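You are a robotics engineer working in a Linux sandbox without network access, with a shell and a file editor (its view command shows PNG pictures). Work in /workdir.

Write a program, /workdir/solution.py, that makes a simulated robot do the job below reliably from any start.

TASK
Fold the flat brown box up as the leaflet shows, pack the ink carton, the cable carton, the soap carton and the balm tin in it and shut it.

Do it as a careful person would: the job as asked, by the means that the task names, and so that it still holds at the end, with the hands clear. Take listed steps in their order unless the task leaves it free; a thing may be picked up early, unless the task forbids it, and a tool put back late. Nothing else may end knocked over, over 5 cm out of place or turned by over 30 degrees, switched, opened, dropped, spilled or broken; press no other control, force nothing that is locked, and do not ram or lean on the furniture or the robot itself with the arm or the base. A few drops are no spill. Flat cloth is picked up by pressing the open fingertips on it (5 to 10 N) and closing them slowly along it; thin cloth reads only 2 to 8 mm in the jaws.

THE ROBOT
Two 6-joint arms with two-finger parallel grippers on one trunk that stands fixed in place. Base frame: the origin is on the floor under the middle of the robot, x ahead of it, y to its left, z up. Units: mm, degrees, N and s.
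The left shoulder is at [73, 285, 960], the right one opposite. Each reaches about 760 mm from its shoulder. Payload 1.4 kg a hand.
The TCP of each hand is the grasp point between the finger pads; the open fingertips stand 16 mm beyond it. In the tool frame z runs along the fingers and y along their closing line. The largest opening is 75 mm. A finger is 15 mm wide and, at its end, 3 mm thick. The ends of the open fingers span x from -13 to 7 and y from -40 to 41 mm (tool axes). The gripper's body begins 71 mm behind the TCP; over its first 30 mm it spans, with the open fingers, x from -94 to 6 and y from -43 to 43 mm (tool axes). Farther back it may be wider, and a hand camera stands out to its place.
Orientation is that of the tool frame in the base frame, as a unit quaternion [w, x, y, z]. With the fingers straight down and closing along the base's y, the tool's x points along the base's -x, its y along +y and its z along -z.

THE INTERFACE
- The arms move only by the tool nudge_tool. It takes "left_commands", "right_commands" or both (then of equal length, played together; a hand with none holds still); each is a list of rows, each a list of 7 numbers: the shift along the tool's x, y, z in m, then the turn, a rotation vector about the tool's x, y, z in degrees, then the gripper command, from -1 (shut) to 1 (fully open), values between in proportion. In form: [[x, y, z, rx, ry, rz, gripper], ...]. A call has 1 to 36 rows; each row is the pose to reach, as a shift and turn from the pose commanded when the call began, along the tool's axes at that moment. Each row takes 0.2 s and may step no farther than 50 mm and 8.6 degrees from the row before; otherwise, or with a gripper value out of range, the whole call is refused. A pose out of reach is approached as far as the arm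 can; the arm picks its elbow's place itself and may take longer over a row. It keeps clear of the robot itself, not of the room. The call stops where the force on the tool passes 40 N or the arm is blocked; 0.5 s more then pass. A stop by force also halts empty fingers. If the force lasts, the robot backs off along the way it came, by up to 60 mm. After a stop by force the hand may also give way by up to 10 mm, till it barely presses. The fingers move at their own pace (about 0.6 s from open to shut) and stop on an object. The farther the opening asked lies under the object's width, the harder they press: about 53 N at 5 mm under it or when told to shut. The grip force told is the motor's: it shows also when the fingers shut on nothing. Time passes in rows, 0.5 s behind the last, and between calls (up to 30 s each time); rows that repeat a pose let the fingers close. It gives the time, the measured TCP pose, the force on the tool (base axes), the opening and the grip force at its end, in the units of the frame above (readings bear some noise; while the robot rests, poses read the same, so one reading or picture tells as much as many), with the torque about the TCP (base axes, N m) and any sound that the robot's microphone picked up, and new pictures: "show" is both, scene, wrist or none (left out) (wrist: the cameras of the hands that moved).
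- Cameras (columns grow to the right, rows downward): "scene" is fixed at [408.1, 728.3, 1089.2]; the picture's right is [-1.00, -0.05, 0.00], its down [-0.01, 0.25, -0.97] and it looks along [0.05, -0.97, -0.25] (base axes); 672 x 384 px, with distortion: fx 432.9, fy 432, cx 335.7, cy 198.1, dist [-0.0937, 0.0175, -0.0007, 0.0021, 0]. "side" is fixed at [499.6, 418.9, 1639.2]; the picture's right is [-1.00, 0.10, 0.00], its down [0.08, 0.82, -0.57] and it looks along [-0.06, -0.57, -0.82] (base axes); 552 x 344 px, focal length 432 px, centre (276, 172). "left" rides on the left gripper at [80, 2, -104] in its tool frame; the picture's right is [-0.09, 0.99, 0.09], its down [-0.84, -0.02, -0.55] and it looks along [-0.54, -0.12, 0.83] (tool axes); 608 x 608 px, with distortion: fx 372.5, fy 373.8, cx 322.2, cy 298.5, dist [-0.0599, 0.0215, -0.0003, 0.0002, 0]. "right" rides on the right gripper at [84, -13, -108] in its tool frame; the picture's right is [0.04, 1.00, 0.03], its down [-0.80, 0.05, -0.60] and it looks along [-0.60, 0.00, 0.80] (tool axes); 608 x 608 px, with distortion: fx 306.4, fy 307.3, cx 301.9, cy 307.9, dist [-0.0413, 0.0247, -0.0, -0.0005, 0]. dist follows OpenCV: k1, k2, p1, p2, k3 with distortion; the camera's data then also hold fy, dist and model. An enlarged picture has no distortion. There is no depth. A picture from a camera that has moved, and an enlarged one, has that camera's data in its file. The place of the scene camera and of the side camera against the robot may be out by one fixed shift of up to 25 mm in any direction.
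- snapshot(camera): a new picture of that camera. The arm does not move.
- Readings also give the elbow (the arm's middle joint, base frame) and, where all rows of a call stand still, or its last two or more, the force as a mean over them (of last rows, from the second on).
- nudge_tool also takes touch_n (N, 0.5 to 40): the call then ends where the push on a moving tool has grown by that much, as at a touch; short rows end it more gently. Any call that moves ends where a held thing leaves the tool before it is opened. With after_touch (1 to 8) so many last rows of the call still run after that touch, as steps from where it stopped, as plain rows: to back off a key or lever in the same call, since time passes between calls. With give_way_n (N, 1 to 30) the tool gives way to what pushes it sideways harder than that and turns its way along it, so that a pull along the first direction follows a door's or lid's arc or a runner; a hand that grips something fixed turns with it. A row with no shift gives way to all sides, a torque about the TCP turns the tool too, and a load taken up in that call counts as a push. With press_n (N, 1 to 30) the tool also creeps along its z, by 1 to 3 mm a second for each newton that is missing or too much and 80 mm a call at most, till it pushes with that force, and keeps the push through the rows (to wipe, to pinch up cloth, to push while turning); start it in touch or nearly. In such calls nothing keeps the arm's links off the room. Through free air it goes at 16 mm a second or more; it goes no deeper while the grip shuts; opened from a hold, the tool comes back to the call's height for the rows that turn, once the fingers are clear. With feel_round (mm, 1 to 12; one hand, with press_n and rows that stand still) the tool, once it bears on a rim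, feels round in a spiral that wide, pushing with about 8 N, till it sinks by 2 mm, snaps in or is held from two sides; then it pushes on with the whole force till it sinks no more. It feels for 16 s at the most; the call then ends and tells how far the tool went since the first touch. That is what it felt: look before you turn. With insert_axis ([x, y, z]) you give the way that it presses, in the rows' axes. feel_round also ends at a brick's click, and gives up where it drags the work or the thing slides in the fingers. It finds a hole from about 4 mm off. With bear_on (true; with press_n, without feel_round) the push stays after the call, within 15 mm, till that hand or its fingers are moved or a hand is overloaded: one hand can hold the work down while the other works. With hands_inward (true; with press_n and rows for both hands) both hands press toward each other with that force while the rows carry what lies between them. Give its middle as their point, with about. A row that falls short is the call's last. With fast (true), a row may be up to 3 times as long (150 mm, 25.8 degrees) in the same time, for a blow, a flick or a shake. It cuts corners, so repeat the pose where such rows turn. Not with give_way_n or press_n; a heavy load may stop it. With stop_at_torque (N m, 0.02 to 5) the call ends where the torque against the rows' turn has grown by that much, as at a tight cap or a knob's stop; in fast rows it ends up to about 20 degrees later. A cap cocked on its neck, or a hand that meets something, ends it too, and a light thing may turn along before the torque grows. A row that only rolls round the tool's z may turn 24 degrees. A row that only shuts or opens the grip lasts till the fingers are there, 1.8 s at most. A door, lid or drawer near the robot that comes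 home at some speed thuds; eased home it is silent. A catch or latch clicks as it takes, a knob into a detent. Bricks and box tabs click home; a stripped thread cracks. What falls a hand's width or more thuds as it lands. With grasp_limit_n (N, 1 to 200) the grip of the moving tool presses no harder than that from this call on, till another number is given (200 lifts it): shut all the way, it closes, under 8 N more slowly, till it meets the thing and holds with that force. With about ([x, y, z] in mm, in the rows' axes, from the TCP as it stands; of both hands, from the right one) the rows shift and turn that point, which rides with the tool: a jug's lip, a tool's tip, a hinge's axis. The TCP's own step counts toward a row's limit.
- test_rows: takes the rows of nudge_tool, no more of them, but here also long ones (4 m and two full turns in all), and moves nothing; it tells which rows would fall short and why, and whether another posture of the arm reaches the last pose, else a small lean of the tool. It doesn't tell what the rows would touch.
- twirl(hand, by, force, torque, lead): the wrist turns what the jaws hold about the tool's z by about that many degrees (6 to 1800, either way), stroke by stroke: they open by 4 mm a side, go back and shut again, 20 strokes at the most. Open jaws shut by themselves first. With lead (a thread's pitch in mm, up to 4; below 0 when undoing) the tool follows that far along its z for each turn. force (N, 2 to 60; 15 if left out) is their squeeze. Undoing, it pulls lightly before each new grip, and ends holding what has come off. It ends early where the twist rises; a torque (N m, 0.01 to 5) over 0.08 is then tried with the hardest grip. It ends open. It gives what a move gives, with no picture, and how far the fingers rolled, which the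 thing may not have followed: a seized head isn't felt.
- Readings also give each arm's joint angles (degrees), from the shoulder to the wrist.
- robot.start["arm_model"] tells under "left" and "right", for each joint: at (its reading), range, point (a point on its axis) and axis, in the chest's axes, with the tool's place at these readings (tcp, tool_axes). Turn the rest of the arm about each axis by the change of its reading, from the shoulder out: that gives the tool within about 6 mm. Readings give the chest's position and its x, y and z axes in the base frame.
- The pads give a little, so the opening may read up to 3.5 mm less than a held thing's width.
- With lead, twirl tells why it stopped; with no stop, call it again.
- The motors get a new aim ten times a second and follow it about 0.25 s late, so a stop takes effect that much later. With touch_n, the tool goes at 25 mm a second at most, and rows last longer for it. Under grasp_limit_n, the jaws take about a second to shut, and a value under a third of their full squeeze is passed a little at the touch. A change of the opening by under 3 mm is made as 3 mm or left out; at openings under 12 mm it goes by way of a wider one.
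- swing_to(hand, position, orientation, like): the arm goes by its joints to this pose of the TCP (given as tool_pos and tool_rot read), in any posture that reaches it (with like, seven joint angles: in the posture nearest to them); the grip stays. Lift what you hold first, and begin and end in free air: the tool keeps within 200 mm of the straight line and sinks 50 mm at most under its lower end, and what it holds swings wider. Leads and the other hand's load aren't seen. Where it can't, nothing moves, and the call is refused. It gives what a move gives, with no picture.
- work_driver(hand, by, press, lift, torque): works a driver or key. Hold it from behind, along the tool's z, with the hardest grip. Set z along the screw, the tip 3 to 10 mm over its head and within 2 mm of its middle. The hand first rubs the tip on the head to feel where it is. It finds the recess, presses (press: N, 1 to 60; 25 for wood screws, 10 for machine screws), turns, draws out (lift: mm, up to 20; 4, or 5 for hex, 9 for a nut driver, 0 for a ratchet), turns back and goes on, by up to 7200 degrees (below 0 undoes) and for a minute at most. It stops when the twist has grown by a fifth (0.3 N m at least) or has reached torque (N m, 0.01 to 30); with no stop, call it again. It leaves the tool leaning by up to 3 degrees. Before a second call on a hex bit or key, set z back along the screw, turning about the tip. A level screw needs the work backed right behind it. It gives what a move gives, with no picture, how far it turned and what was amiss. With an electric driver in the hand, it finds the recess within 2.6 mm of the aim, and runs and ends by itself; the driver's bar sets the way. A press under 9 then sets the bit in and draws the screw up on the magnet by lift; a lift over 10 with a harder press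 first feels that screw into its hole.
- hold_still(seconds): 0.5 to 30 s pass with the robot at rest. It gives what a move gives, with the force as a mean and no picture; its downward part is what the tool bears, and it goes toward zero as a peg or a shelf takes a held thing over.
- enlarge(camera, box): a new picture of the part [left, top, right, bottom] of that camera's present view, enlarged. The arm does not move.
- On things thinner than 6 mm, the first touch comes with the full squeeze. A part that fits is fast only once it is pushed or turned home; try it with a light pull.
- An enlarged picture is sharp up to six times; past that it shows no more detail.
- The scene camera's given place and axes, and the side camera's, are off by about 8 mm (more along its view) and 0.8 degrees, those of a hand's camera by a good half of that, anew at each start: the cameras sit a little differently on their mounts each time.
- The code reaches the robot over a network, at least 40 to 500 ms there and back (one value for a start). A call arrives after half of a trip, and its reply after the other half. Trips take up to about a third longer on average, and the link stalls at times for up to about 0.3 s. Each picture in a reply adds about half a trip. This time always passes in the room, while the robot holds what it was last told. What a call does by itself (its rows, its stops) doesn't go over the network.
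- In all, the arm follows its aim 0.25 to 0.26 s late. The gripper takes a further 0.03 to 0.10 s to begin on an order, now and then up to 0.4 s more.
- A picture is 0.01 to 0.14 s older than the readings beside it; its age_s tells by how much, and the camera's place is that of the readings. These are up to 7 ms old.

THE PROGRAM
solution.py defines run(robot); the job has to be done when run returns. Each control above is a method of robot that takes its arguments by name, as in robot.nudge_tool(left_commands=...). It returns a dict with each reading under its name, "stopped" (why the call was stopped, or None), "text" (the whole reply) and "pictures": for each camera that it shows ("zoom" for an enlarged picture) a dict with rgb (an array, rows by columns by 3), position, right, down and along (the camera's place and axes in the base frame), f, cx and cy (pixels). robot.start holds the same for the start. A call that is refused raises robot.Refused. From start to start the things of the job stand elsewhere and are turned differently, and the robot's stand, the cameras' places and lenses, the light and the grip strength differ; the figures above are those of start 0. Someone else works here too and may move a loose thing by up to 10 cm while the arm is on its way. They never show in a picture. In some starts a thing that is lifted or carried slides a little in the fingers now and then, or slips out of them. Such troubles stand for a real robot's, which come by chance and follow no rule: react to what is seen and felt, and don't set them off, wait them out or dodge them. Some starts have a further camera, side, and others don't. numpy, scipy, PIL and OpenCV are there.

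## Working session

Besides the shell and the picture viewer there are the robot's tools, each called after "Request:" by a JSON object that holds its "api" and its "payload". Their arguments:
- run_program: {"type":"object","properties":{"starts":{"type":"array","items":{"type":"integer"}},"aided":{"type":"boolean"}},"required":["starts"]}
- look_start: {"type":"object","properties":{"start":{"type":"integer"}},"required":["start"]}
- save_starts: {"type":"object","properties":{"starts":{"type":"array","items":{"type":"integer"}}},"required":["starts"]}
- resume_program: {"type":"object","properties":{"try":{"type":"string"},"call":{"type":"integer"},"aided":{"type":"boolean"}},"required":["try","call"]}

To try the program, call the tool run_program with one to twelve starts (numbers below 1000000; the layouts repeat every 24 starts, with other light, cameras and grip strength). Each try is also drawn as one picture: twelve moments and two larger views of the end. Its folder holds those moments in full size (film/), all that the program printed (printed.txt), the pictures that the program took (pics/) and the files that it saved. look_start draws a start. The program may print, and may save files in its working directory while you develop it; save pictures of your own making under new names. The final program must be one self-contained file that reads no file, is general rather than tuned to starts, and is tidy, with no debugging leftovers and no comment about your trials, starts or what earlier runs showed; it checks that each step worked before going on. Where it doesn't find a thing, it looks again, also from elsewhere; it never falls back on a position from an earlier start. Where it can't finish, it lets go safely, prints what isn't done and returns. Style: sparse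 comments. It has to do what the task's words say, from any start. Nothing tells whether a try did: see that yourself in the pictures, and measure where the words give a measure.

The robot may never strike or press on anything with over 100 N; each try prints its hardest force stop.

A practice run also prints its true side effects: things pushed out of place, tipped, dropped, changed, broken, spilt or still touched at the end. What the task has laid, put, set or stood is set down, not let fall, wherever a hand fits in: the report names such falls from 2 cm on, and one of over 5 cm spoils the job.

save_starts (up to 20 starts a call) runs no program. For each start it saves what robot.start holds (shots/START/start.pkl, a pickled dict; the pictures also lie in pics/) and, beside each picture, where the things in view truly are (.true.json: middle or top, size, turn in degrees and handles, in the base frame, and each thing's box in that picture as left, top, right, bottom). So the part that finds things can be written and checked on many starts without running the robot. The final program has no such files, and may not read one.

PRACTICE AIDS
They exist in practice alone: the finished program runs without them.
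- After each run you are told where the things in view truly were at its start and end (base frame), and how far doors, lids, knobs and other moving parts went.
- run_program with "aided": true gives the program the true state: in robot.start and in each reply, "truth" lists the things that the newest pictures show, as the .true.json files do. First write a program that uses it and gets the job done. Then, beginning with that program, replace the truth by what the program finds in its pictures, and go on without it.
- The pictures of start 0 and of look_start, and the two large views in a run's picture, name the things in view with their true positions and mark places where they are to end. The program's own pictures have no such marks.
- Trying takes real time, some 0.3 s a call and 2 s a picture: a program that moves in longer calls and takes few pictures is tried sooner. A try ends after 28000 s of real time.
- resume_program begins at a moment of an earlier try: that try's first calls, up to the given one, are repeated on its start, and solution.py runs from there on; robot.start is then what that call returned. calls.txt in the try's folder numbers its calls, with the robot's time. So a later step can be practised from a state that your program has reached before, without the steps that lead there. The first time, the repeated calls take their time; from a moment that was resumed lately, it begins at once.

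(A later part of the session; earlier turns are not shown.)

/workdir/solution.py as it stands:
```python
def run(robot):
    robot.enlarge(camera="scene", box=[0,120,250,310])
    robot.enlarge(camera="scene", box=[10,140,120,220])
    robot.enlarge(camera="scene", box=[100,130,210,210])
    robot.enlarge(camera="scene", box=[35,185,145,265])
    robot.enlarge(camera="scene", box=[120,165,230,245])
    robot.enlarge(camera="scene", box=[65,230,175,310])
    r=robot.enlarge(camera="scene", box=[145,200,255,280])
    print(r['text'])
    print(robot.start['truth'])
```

Request:
{"api": "run_program", "payload": {"starts": [0], "aided": true}}

```text
start 0: the program ran to its end; ended at 1 s after 7 calls; force stops 0; side effects: none; picture: runs/002_start0/film.png
truly, at the start (base frame, mm): flat brown box middle [513.0, -147.0, 742.0], turned 78.0 degrees; ink carton middle [355.0, 115.0, 749.0], turned 169.0 degrees; flat brown box inside top [511.0, -147.0, 744.0], turned 78.0 degrees; cable carton middle [472.0, 96.0, 749.0], turned 160.0 degrees; soap carton middle [449.0, -369.0, 750.0], turned 72.0 degrees; balm tin middle [535.0, -343.0, 750.0], turned -176.0 degrees; flat brown box right lid wing middle [360.0, 0.0, 742.0], turned to 0.0 degrees (shut 90.0, open 0.0); flat brown box lid flap middle [259.0, -91.0, 742.0], turned to -0.0 degrees (shut 90.0, open 0.0); flat brown box lid middle [339.0, -109.0, 742.0], turned to 0.1 degrees (shut 90.0, open 0.0); flat brown box right back ear middle [450.0, -9.0, 742.0], turned to -0.0 degrees (shut 90.0, open 0.0); flat brown box back wall middle [423.0, -128.0, 742.0], turned to -0.1 degrees (shut 90.0, open 0.0); flat brown box left lid wing middle [312.0, -216.0, 742.0], turned to 0.0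 degrees (shut 90.0, open 0.0); flat brown box right side middle [539.0, -29.0, 742.0], turned to -0.0 degrees (shut 90.0, open 0.0); flat brown box left back ear middle [397.0, -246.0, 742.0], turned to -0.0 degrees (shut 90.0, open 0.0); flat brown box left side middle [486.0, -266.0, 742.0], turned to -0.0 degrees (shut 90.0, open 0.0); flat brown box right front ear middle [629.0, -49.0, 742.0], turned to -0.0 degrees (shut 90.0, open 0.0)
truly, at the end (base frame, mm): flat brown box middle [513.0, -147.0, 742.0], turned 78.0 degrees; ink carton middle [355.0, 115.0, 749.0], turned 169.0 degrees; flat brown box inside top [511.0, -147.0, 744.0], turned 78.0 degrees; cable carton middle [472.0, 96.0, 749.0], turned 160.0 degrees; soap carton middle [449.0, -369.0, 750.0], turned 72.0 degrees; balm tin middle [535.0, -343.0, 750.0], turned -176.0 degrees; flat brown box right lid wing middle [360.0, 0.0, 742.0], turned to 0.0 degrees (shut 90.0, open 0.0); flat brown box lid flap middle [259.0, -91.0, 742.0], turned to -0.0 degrees (shut 90.0, open 0.0); flat brown box lid middle [339.0, -109.0, 742.0], turned to 0.1 degrees (shut 90.0, open 0.0); flat brown box right back ear middle [450.0, -9.0, 742.0], turned to -0.0 degrees (shut 90.0, open 0.0); flat brown box back wall middle [423.0, -128.0, 742.0], turned to -0.1 degrees (shut 90.0, open 0.0); flat brown box left lid wing middle [312.0, -216.0, 742.0], turned to 0.0 degrees (shut 90.0, open 0.0); flat brown box right side middle [539.0, -29.0, 742.0], turned to -0.0 degrees (shut 90.0, open 0.0); flat brown box left back ear middle [397.0, -246.0, 742.0], turned to -0.0 degrees (shut 90.0, open 0.0); flat brown box left side middle [486.0, -266.0, 742.0], turned to -0.0 degrees (shut 90.0, open 0.0); flat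 brown box right front ear middle [629.0, -49.0, 742.0], turned to -0.0 degrees (shut 90.0, open 0.0)
truly, parts that move: flat brown box right lid wing turns from 90 (shut) to 0 (open) degrees: 0 at the start, 0 to 0 on the way, 0 at the end; flat brown box lid flap turns from 90 (shut) to 0 (open) degrees: -0 at the start, -0 to -0 on the way, -0 at the end; flat brown box lid turns from 90 (shut) to 0 (open) degrees: 0.1 at the start, 0.1 to 0.1 on the way, 0.1 at the end; flat brown box right back ear turns from 90 (shut) to 0 (open) degrees: -0 at the start, -0 to -0 on the way, -0 at the end; flat brown box back wall turns from 90 (shut) to 0 (open) degrees: -0.1 at the start, -0.1 to -0.1 on the way, -0.1 at the end; flat brown box left lid wing turns from 90 (shut) to 0 (open) degrees: 0 at the start, 0 to 0 on the way, 0 at the end; flat brown box right side turns from 90 (shut) to 0 (open) degrees: -0 at the start, -0 to -0 on the way, -0 at the end; flat brown box left back ear turns from 90 (shut) to 0 (open) degrees: -0 at the start, -0 to -0 on the way, -0 at the end
472.0, 96.0, 749.0], 'size': [39.0, 83.0, 16.0], 'yaw': 160.0, 'tilt': 0, 'foot_top_z': [741.0, 757.0]}, {'name': 'soap carton', 'centre': [449.0, -369.0, 750.0], 'size': [47.0, 68.0, 19.0], 'yaw': 72.0, 'tilt': 0, 'foot_top_z': [741.0, 760.0]}, {'name': 'balm tin', 'centre': [535.0, -343.0, 750.0], 'size': [52.0, 52.0, 18.0], 'yaw': -176.0, 'tilt': 0, 'foot_top_z': [741.0, 759.0]}, {'name': 'flat brown box right lid wing', 'centre': [360.0, 0.0, 742.0], 'handles': [[352.0, 17.0, 742.0]], 'moves': 'turns', 'axis': [0.98, -0.22, 0.0], 'pivot': [359.0, -19.0, 742.0], 'now': 0.0, 'shut_open': [90.0, 0.0]}, {'name': 'flat brown box lid flap', 'centre': [259.0, -91.0, 742.0], 'handles': [[246.0,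 -88.0, 742.0]], 'moves': 'turns', 'axis': [0.22, 0.98, 0.0], 'pivot': [279.0, -96.0, 742.0], 'now': -0.0, 'shut_open': [90.0, 0.0]}, {'name': 'flat brown box lid', 'centre': [339.0, -109.0, 742.0], 'moves': 'turns', 'axis': [0.22, 0.98, 0.0], 'pivot': [399.0, -122.0, 742.0], 'now': 0.1, 'shut_open': [90.0, 0.0]}, {'name': 'flat brown box right back ear', 'centre': [450.0, -9.0, 742.0], 'handles': [[428.0, -9.0, 742.0]], 'moves': 'turns', 'axis': [0.22, 0.98, 0.0], 'pivot': [477.0, -14.0, 742.0], 'now': -0.0, 'shut_open': [90.0, 0.0]}, {'name': 'flat brown box back wall', 'centre': [423.0, -128.0, 742.0], 'moves': 'turns', 'axis': [0.22, 0.98, 0.0], 'pivot': [448.0, -133.0, 742.0], 'now': -0.1, 'shut_open': [90.0, 0.0]}, {'name': 'flat brown box left lid wing', 'centre': [312.0, -216.0, 742.0], 'handles': [[297.0, -229.0, 742.0]], 'moves': 'turns', 'axis': [-0.98, 0.22, 0.0], 'pivot': [319.0, -199.0, 742.0], 'now': 0.0, 'shut_open': [90.0, 0.0]}, {'name': 'flat brown box right side', 'centre': [539.0, -29.0, 742.0], 'moves': 'turns', 'axis': [0.98, -0.22, 0.0], 'pivot': [534.0, -53.0, 742.0], 'now': -0.0, 'shut_open': [90.0, 0.0]}, {'name': 'flat brown box left back ear', 'centre': [397.0, -246.0, 742.0], 'handles': [[379.0, -232.0, 742.0]], 'moves': 'turns', 'axis': [0.22, 0.98, 0.0], 'pivot': [425.0, -253.0, 742.0], 'now': -0.0, 'shut_open': [90.0, 0.0]}, {'name': 'flat brown box left side', 'centre': [486.0, -266.0, 742.0], 'moves': 'turns', 'axis': [-0.98, 0.22, 0.0], 'pivot': [492.0, -242.0, 742.0], 'now': -0.0, 'shut_open': [90.0, 0.0]}, {'name': 'flat brown box right front ear', 'centre': [629.0, -49.0, 742.0], 'handles': [[651.0, -58.0, 742.0]], 'moves': 'turns', 'axis': [-0.22, -0.98, 0.0], 'pivot': [601.0, -42.0, 742.0], 'now': -0.0, 'shut_open': [90.0, 0.0]}]
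```

```bash
cd /workdir; ls -R runs/002_start0; cat runs/002_start0/calls.txt; head -c 1500 runs/002_start0/printed.txt; cat runs/002_start0/pics/001*.json; python3 -c "
from PIL import Image
import glob
for f in sorted(glob.glob('runs/002_start0/pics/*.png')+glob.glob('runs/002_start0/film/*')): print(f, Image.open(f).size)"
```

```text
runs/002_start0:
calls.txt
film
film.png
pics
printed.txt
solution.py

runs/002_start0/film:
00_0s.png
01_0s.png
02_0s.png
03_0s.png
04_0s.png
05_0s.png
06_1s.png
07_1s.png
08_1s.png
09_1s.png
10_1s.png
11_1s.png

runs/002_start0/pics:
000_left.json
000_left.png
000_right.json
000_right.png
000_scene.json
000_scene.png
000_side.json
000_side.png
001_zoom.json
001_zoom.png
002_zoom.json
002_zoom.png
003_zoom.json
003_zoom.png
004_zoom.json
004_zoom.png
005_zoom.json
005_zoom.png
006_zoom.json
006_zoom.png
007_zoom.json
007_zoom.png
1 0.1 s enlarge
2 0.2 s enlarge
3 0.4 s enlarge
4 0.6 s enlarge
5 0.8 s enlarge
6 0.9 s enlarge
7 1.1 s enlarge
4.67 times; it has an f, cx and cy of its own
[{'name': 'flat brown box', 'centre': [513.0, -147.0, 742.0], 'size': [193.0, 133.0, 3.0], 'yaw': 78.0, 'tilt': 0, 'foot_top_z': [741.0, 744.0]}, {'name': 'ink carton', 'centre': [355.0, 115.0, 749.0], 'size': [47.0, 69.0, 17.0], 'yaw': 169.0, 'tilt': 0, 'foot_top_z': [741.0, 758.0]}, {'name': 'flat brown box inside', 'top': [511.0, -147.0, 744.0], 'size': [166.0, 96.0], 'yaw': 78.0}, {'name': 'cable carton', 'centre': [472.0, 96.0, 749.0], 'size': [39.0, 83.0, 16.0], 'yaw': 160.0, 'tilt': 0, 'foot_top_z': [741.0, 757.0]}, {'name': 'soap carton', 'centre': [449.0, -369.0, 750.0], 'size': [47.0, 68.0, 19.0], 'yaw': 72.0, 'tilt': 0, 'foot_top_z': [741.0, 760.0]}, {'name': 'balm tin', 'centre': [535.0, -343.0, 750.0], 'size': [52.0, 52.0, 18.0], 'yaw': -176.0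, 'tilt': 0, 'foot_top_z': [741.0, 759.0]}, {'name': 'flat brown box right lid wing', 'centre': [360.0, 0.0, 742.0], 'handles': [[352.0, 17.0, 742.0]], 'moves': 'turns', 'axis': [0.98, -0.22, 0.0], 'pivot': [359.0, -19.0, 742.0], 'now': 0.0, 'shut_open': [90.0, 0.0]}, {'name': 'flat brown box lid flap', 'centre': [259.0, -91.0, 742.0], 'handles': [[246.0, -88.0, 742.0]], 'moves': 'turns', 'axis': [0.22, 0.98, 0.0], 'pivot': [279.0, -96.0, 742.0], 'now': -0.0, 'shut_open': [90.0, 0.0]}, {'name': 'flat brown box lid', 'centre': [339.0, -109.0, 742.0], 'moves': 'turns', 'axis': [0.22, 0.98, 0.0], 'pivot': [399.0, -122.0, 742.0], 'now': 0.1, 'shut_open': [90.0, 0.0]}, {'name': 'flat {"position": [408.1, 728.3, 1089.2], "right": [-0.9988, -0.0498, 0.0], "down": [-0.0127, 0.2541, -0.9671], "along": [0.0481, -0.9659, -0.2544], "f": 817.2, "cx": 708.5, "cy": 156.9, "age_s": 0.098}runs/002_start0/film/00_0s.png (640, 400)
runs/002_start0/film/01_0s.png (640, 400)
runs/002_start0/film/02_0s.png (640, 400)
runs/002_start0/film/03_0s.png (640, 400)
runs/002_start0/film/04_0s.png (640, 400)
runs/002_start0/film/05_0s.png (640, 400)
runs/002_start0/film/06_1s.png (640, 400)
runs/002_start0/film/07_1s.png (640, 400)
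runs/002_start0/film/08_1s.png (640, 400)
runs/002_start0/film/09_1s.png (640, 400)
runs/002_start0/film/10_1s.png (640, 400)
runs/002_start0/film/11_1s.png (640, 400)
runs/002_start0/pics/000_left.png (608, 608)
runs/002_start0/pics/000_right.png (608, 608)
runs/002_start0/pics/000_scene.png (672, 384)
runs/002_start0/pics/000_side.png (552, 344)
runs/002_start0/pics/001_zoom.png (672, 384)
runs/002_start0/pics/002_zoom.png (672, 384)
runs/002_start0/pics/003_zoom.png (672, 384)
runs/002_start0/pics/004_zoom.png (672, 384)
runs/002_start0/pics/005_zoom.png (672, 384)
runs/002_start0/pics/006_zoom.png (672, 384)
runs/002_start0/pics/007_zoom.png (672, 384)
```

View /workdir/runs/002_start0/film.png

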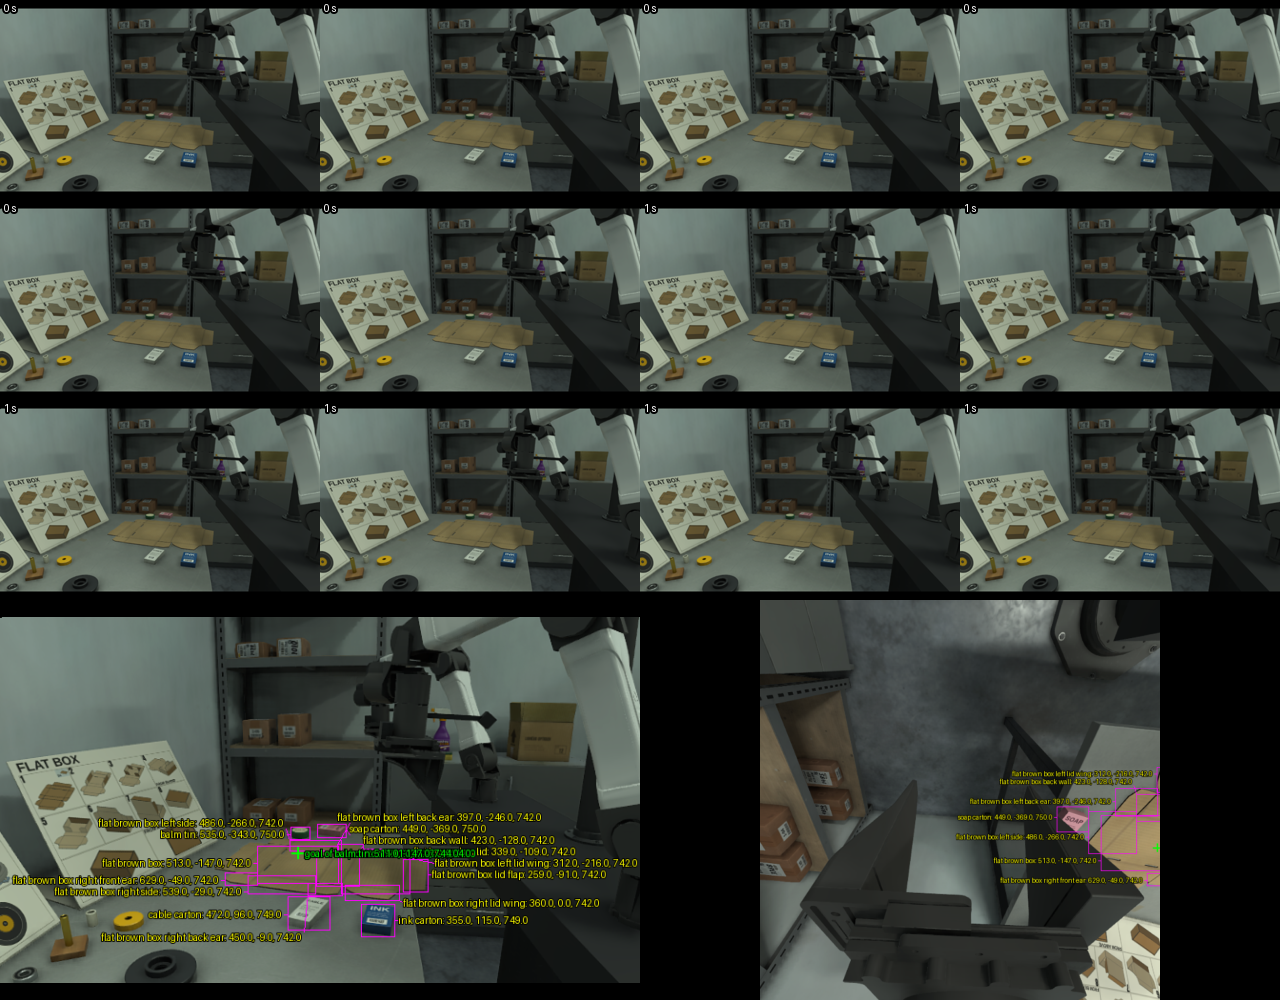

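```bash
cd /workdir; mkdir -p tools; cat > tools/mont.py <<'E'
import sys
from PIL import Image, ImageDraw
# usage: mont.py out cols width files...
out=sys.argv[1]; cols=int(sys.argv[2]); w=int(sys.argv[3]); fs=sys.argv[4:]
ims=[]
for f in fs:
    im=Image.open(f).convert('RGB'); im=im.resize((w,int(im.height*w/im.width)),Image.LANCZOS)
    ImageDraw.Draw(im).text((3,3),'/'.join(f.replace('/pics','').split('/')[-2:]),fill=(255,255,0)); ims.append(im)
rows=[ims[i:i+cols] for i in range(0,len(ims),cols)]
H=sum(max(i.height for i in r) for r in rows)
M=Image.new('RGB',(cols*w,H)); y=0
for r in rows:
    for k,i in enumerate(r): M.paste(i,(k*w,y))
    y+=max(i.height for i in r)
M.save(out)
E
python3 tools/mont.py /tmp/m.png 2 672 runs/002_start0/pics/00[1-7]_zoom.png; python3 tools/mont.py /tmp/m2.png 3 552 shots/{0,1,2,3,4,5,6,7,8,9,10,11}/pics/000_side.png
```

```text
(no output)
```

View /tmp/m.png

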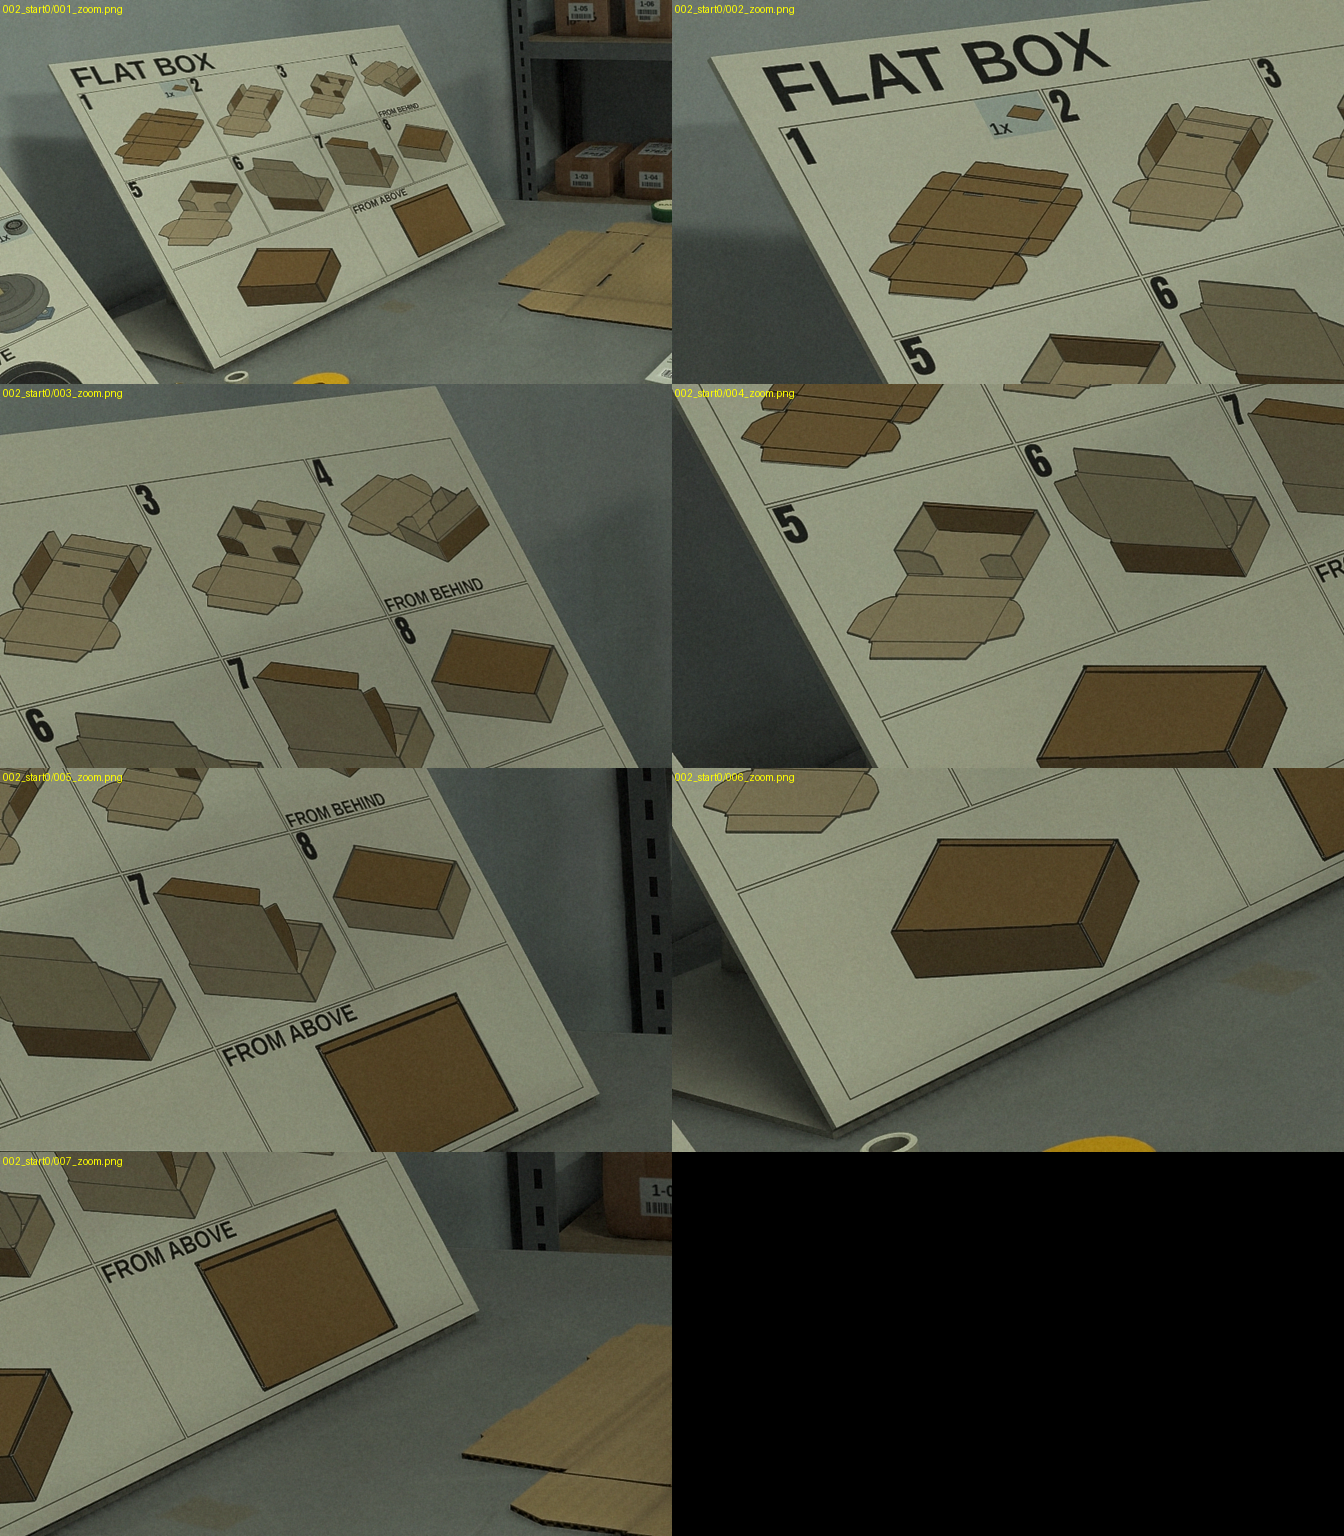

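View /tmp/m2.png

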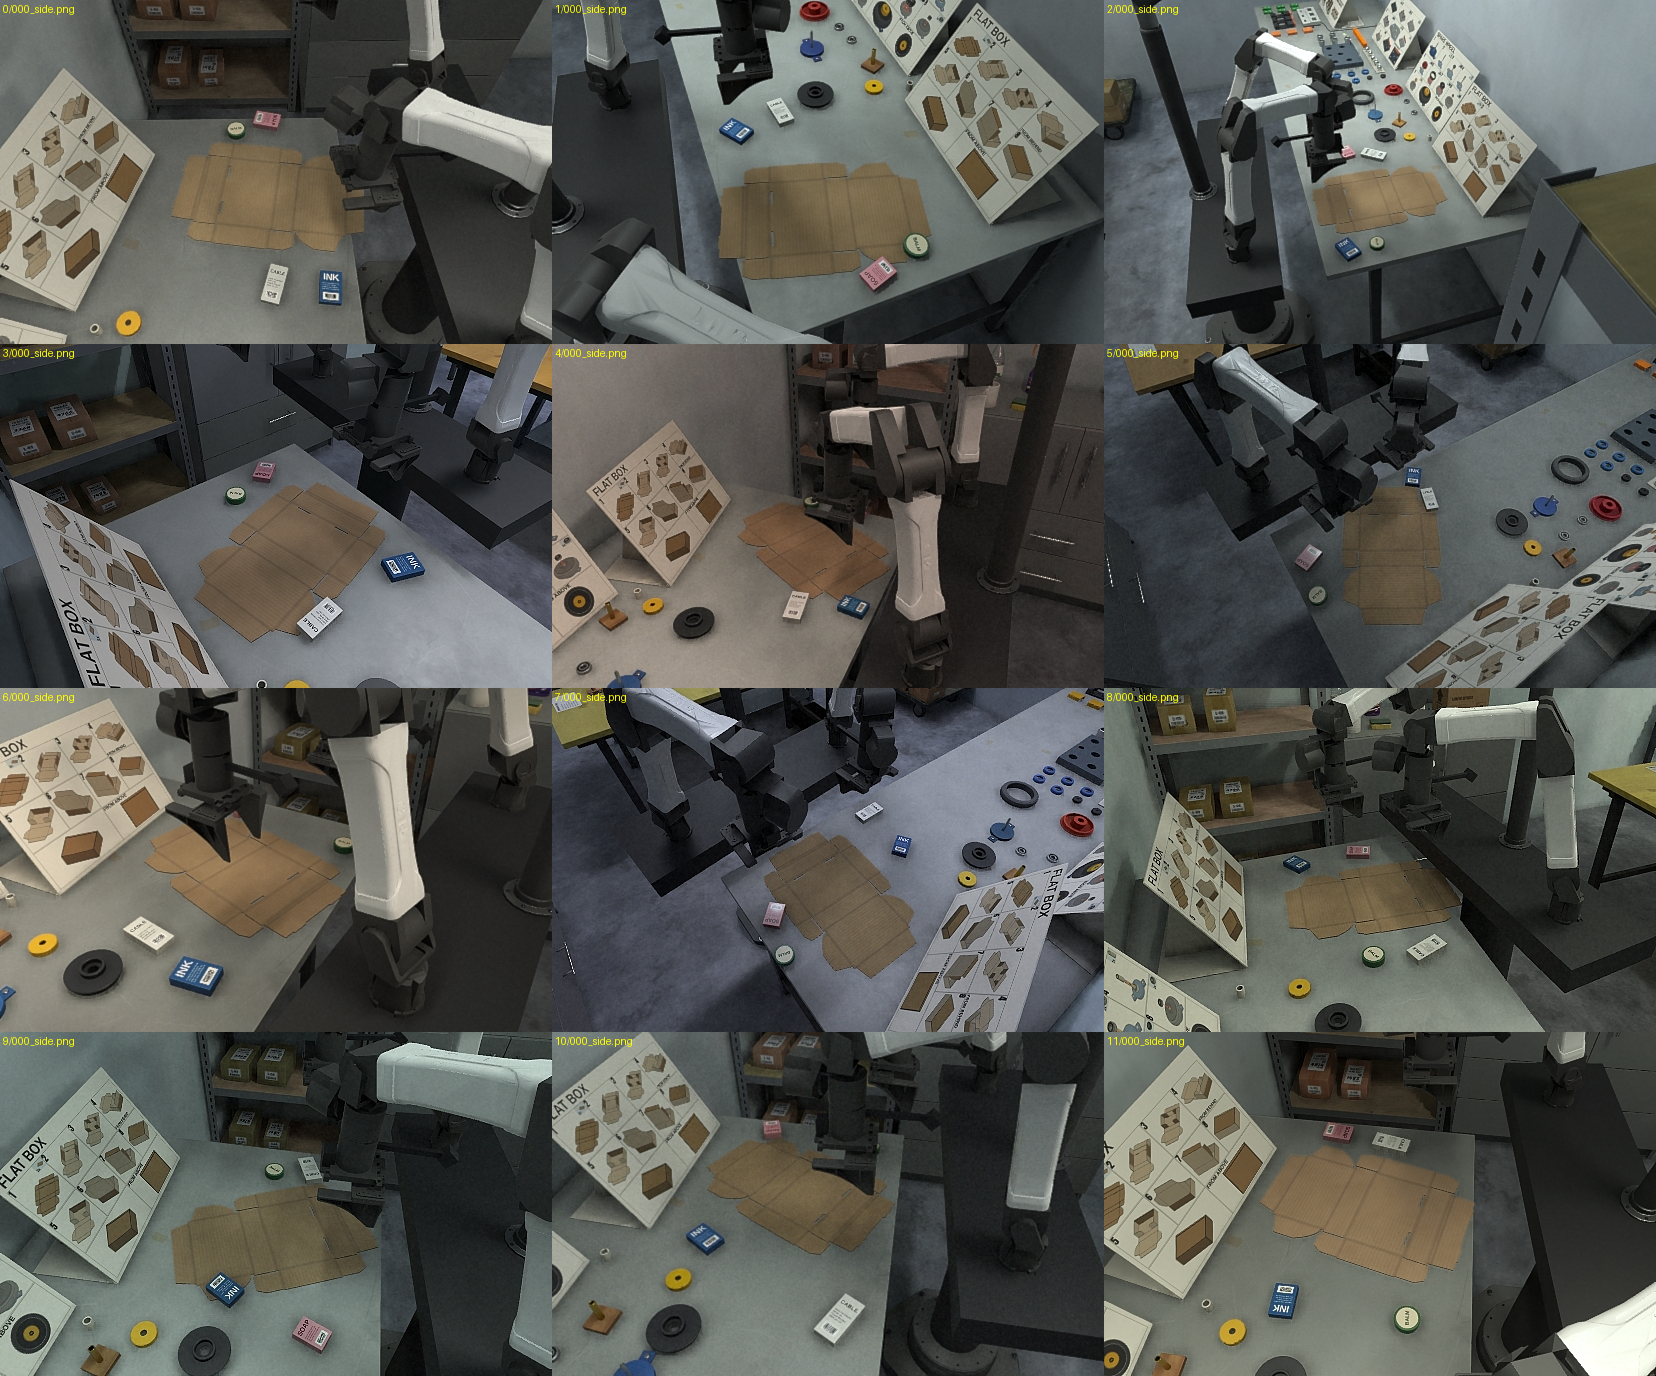

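```bash
cd /workdir; python3 -c "import pkgutil;print([m.name for m in pkgutil.iter_modules() if 'site-packages' in str(m.module_finder.path) or 'dist-packages' in str(m.module_finder.path)])"; which gcc g++ cc; cat > /tmp/geo.py <<'E'
import json,glob,numpy as np,collections
A=collections.defaultdict(list)
for s in range(20):
    T={}
    for f in glob.glob(f'shots/{s}/pics/*.true.json'):
        for t in json.load(open(f))['things']: T[t['name']]=t
    b=T['flat brown box']; c=np.array(b['centre']); a=np.radians(b['yaw'])
    R=np.array([[np.cos(a),-np.sin(a),0],[np.sin(a),np.cos(a),0],[0,0,1]])
    if s<4: print(s,[n[15:] for n in T if 'moves' in T[n]])
    for n,t in T.items():
        if 'moves' in t:
            A[n].append(np.r_[R.T@(np.array(t['centre'])-c),R.T@(np.array(t['pivot'])-c),R.T@np.array(t['axis']),R.T@(np.array(t.get('handles',[c])[0])-c),t['shut_open']])
np.set_printoptions(precision=1,suppress=True,linewidth=200)
for n,v in A.items(): print(n[15:].ljust(18),len(v),np.mean(v,0),np.std(v,0)[[3,4]])
E
python3 /tmp/geo.py;  python3 tools/mont.py /tmp/m2.png 3 600 shots/{1,2,3,4,5,6,7,8,9,10,11,12}/pics/000_scene.png
```

```text
['OpenGL', 'PIL', 'absl', 'etils', 'fsspec', 'glfw', 'importlib_resources', 'mujoco', 'numpy', 'scipy', 'typing_extensions', 'zipp']
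0 ['right lid wing', 'lid flap', 'lid', 'right back ear', 'back wall', 'left lid wing', 'right side', 'left back ear', 'left side', 'right front ear']
1 ['left front ear', 'left side', 'wall top', 'inner wall', 'front wall', 'left back ear', 'back wall', 'right front ear', 'right side']
2 ['left front ear', 'inner wall', 'wall top', 'front wall', 'left side', 'right front ear', 'right side', 'left back ear', 'back wall', 'right back ear']
3 ['left front ear', 'left side', 'front wall', 'wall top', 'inner wall', 'left back ear', 'back wall', 'right front ear', 'right side', 'left lid wing']
right lid wing     6 [110.8 181.1   0.   91.9 178.4   0.   -0.   -1.    0.  125.9 193.    0.   90.    0. ] [1.3 0.8]
lid flap           1 [  2.  260.1   0.    1.2 239.5   0.    1.   -0.    0.    2.2 273.4   0.   90.    0. ] [0. 0.]
lid                6 [  0.3 178.4   0.    0.3 116.8   0.    1.   -0.    0.    0.    0.    0.   90.    0. ] [0.6 0.3]
right back ear     16 [121.5  91.    0.  122.3  63.    0.    1.   -0.    0.  117.4 112.6   0.   90.    0. ] [0.5 0.7]
back wall          20 [ 0.  91.9  0.  -0.1 66.7  0.   1.  -0.   0.   0.   0.   0.  90.   0. ] [0.5 0.4]
left lid wing      4 [-110.3  181.8    0.   -91.5  178.5    0.     0.     1.     0.  -125.5  193.5    0.    90.     0. ] [0.5 0.5]
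right side         19 [121.5  -0.1   0.   96.3  -0.    0.   -0.   -1.    0.    0.    0.    0.   90.    0. ] [0.4 0.6]
left back ear      14 [-121.7   91.5    0.  -122.4   63.5    0.     1.    -0.     0.  -111.3  112.9    0.    90.     0. ] [0.4 0.5]
left side          17 [-121.8    0.2    0.   -96.6    0.     0.     0.     1.     0.     0.     0.     0.    90.     0. ] [0.5 0.6]
right front ear    19 [ 121.3  -92.4    0.   122.   -63.2    0.    -1.     0.     0.   116.9 -115.1    0.    90.     0. ] [0.5 0.8]
left front ear     18 [-121.7  -92.3    0.  -122.5  -63.1    0.    -1.    -0.     0.  -111.7 -115.     0.    90.     0. ] [0.4 0.6]
wall top           19 [  -0.3 -120.1    0.    -0.1 -116.6    0.    -1.    -0.     0.     0.     0.     0.    90.     0. ] [0.7 0.4]
inner wall         18 [  -0.2 -147.9    0.    -0.2 -123.3    0.    -1.    -0.     0.    -0.2 -164.5    0.    90.     0. ] [0.5 0.3]
front wall         19 [ -0.2 -91.6   0.   -0.2 -66.5   0.   -1.   -0.    0.    0.    0.    0.   90.    0. ] [0.6 0.4]which: no gcc in (/usr/local/sbin:/usr/local/bin:/usr/sbin:/usr/bin:/sbin:/bin)
which: no g++ in (/usr/local/sbin:/usr/local/bin:/usr/sbin:/usr/bin:/sbin:/bin)
which: no cc in (/usr/local/sbin:/usr/local/bin:/usr/sbin:/usr/bin:/sbin:/bin)
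```

View /tmp/m2.png

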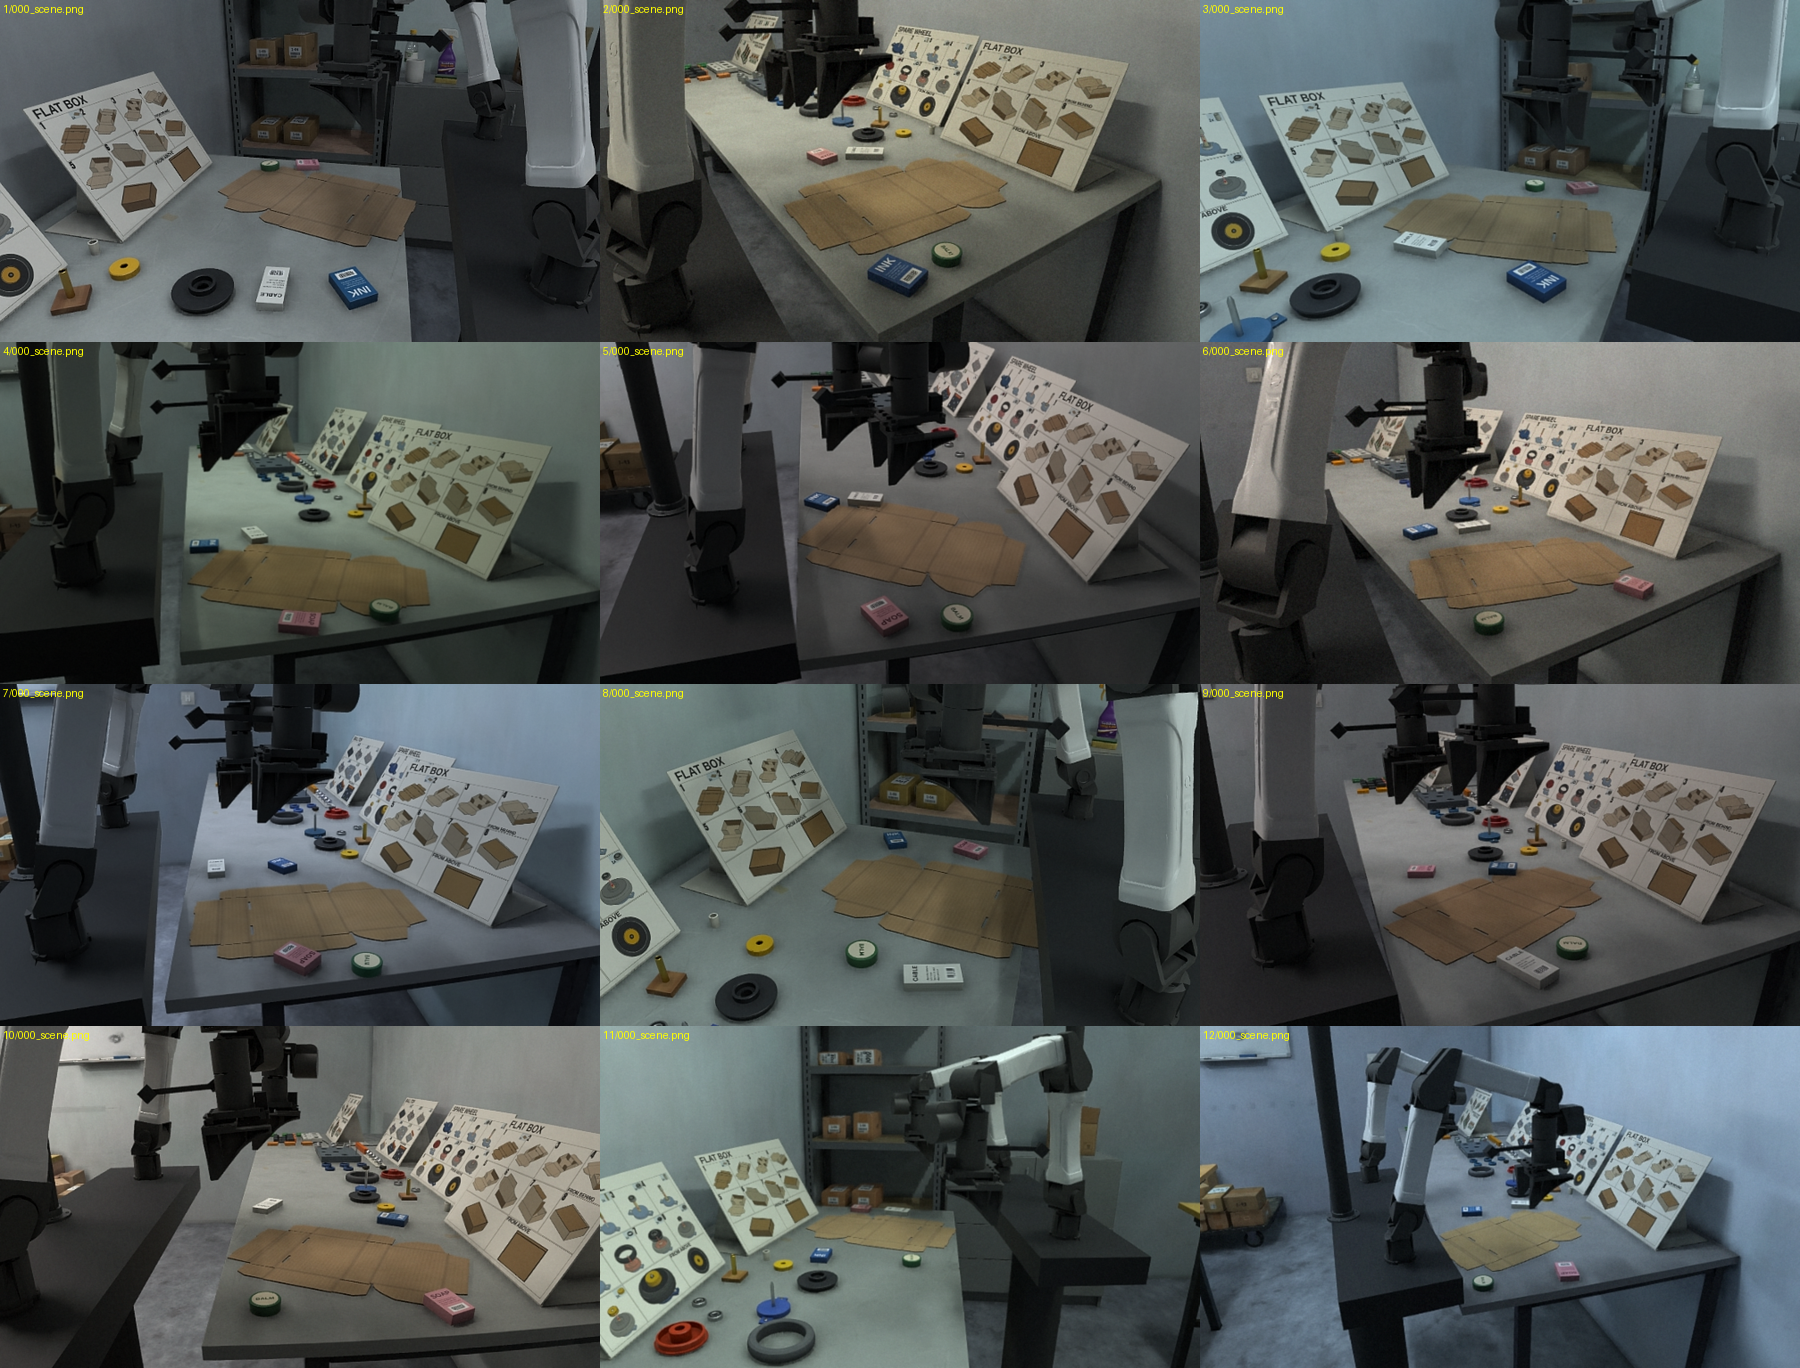

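```bash
cd /workdir; mkdir -p src
cat > src/base0.py <<'E'
import numpy as np, cv2, time, pickle, json
from scipy.spatial.transform import Rotation as Rot

def quat_R(q): return Rot.from_quat([q[1],q[2],q[3],q[0]]).as_matrix()
def R_quat(R):
    q=Rot.from_matrix(R).as_quat(); return [float(q[3]),float(q[0]),float(q[1]),float(q[2])]
def rot(axis,deg):
    a={'x':(1,0,0),'y':(0,1,0),'z':(0,0,1)}[axis] if isinstance(axis,str) else axis
    a=np.array(a,float); return Rot.from_rotvec(a/np.linalg.norm(a)*np.radians(deg)).as_matrix()
def rotvec(R): return np.degrees(Rot.from_matrix(R).as_rotvec())
DOWN=np.diag([-1.,1,-1])
np.set_printoptions(precision=1,suppress=True,linewidth=200)
class Bot:
    def __init__(s,robot):
        s.r=robot; s.last=robot.start; s.log=[]
        s.cmd={h:(np.array(s.last[h+'_tool_pos']),quat_R(s.last[h+'_tool_rot'])) for h in('left','right')}
        s.grip={h:s.last[h+'_finger_gap']/37.5-1 for h in s.cmd}
        s.grip={h:float(np.clip(g,-1,1)) for h,g in s.grip.items()}
        s.note(robot.start,'start')
    def note(s,r,tag):
        if 'left_tool_pos' in r: s.last=r
        e={k:v for k,v in r.items() if k!='pictures'}; e['tag']=tag; e['cmd']=dict(s.cmd)
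        e['pictures']={k:{a:b for a,b in v.items() if a!='rgb'} for k,v in r.get('pictures',{}).items()}
        s.log.append(e); pickle.dump(s.log,open('log.pkl','wb'))
    def pos(s,h): return np.array(s.last[h+'_tool_pos'])
    def R(s,h): return quat_R(s.last[h+'_tool_rot'])
    def swing(s,h,p,R):
        r=s.r.swing_to(hand=h,position=[float(x) for x in p],orientation=R_quat(R)); s.cmd[h]=(np.array(p,float),R); s.note(r,'swing'); return r
    def go(s,left=None,right=None,step=30,ang=8,tag='',**kw):
        paths={h:w for h,w in(('left',left),('right',right)) if w}
        n=max(len(w) for w in paths.values()); rows={h:[] for h in paths}
        cur={h:(*s.cmd[h],s.grip[h]) for h in paths}
        for i in range(n):
            nx={}
            for h,w in paths.items():
                q=list(w[min(i,len(w)-1)])+[None,None]
                nx[h]=(cur[h][0] if q[0] is None else np.array(q[0],float),cur[h][1] if q[1] is None else q[1],cur[h][2] if q[2] is None else q[2])
            k=max(1,*[int(np.ceil(max(np.linalg.norm(nx[h][0]-cur[h][0])/step,np.linalg.norm(rotvec(cur[h][1].T@nx[h][1]))/ang))) for h in paths])
            for h in paths:
                rv=np.radians(rotvec(cur[h][1].T@nx[h][1]))
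                for j in range(1,k+1):
                    rows[h].append((cur[h][0]+(nx[h][0]-cur[h][0])*j/k,cur[h][1]@Rot.from_rotvec(rv*j/k).as_matrix(),nx[h][2]))
            cur=nx
        N=len(next(iter(rows.values()))); show=kw.pop('show',None)
        for a in range(0,N,36):
            args=dict(kw)
            if show and a+36>=N: args['show']=show
            for h in rows:
                p0,R0=s.cmd[h]
                args[h+'_commands']=[[*map(float,R0.T@(p-p0)/1000),*map(float,rotvec(R0.T@R)),float(g)] for p,R,g in rows[h][a:a+36]]
            r=s.r.nudge_tool(**args)
            for h in rows:
                p,R,g=rows[h][a:a+36][-1]; s.cmd[h]=(p,R); s.grip[h]=g
            s.note(r,tag)
            if r['stopped']:
                print('STOPPED',tag,r['stopped'])
                for h in rows: s.cmd[h]=(s.pos(h),s.R(h))
                break
        for h in rows: s.tell(h,tag)
        return r
    def tell(s,h,tag=''):
        r=s.last
        print(f"{len(s.log)-1} t={r['t']} {tag} {h[0]} p",s.pos(h),'d',s.pos(h)-s.cmd[h][0],'dR',rotvec(s.R(h)@s.cmd[h][1].T),'F',r[h+'_wrist_force'],'gap',r[h+'_finger_gap'],r[h+'_finger_force'],r.get('sound',''))
    def truth(s):
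        return {t['name'].replace('flat brown box ',''):t for t in s.log[-1].get('truth',[])}
    def angles(s):
        T=s.truth(); b=T.get('flat brown box',{})
        print('    box',b.get('centre'),b.get('yaw'),b.get('tilt'),{n:t['now'] for n,t in T.items() if 'now' in t and abs(t['now'])>0.6})
E
cat > src/e1.py <<'E'
def run(robot):
    b=Bot(robot)
    r=b.swing('left',[350,330,960],DOWN); print(r['text']); b.tell('left')
    b.swing('right',[450,-100,1000],DOWN); b.tell('right')
    r=b.go(right=[([480,-50,1000],rot('y',-30)@DOWN)],show='wrist'); print(r['text']); print(r.keys())
    b.note(robot.enlarge(camera='right',box=[100,0,500,400]),'z')
    b.go(right=[([600,-50,960],rot('y',-20)@DOWN)],show='wrist')
    b.go(right=[([600,-50,880],DOWN)],show='wrist')
    b.go(right=[([500,-50,880],DOWN)],show='wrist')
    b.go(right=[([400,-200,900],rot('z',-60)@DOWN)],show='wrist')
    b.go(right=[([400,-200,900],DOWN)],left=[([400,30,900],rot('z',-90)@rot('y',-60)@DOWN)],show='both')
    b.go(right=[([400,-200,900],DOWN,-1)]*4,left=[(None,)],show='both')
    b.go(right=[([400,-200,900],rot('z',-90)@DOWN,-1)],left=[(None,)],show='both')
    b.go(right=[([400,-200,900],rot('z',-90)@DOWN,1)]*4,left=[(None,)],show='both')
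    b.go(right=[([400,-250,900],rot('z',90)@DOWN,1)],left=[(None,)],show='both')
E
cat src/base0.py src/e1.py > solution.py
```

```text
(no output)
```

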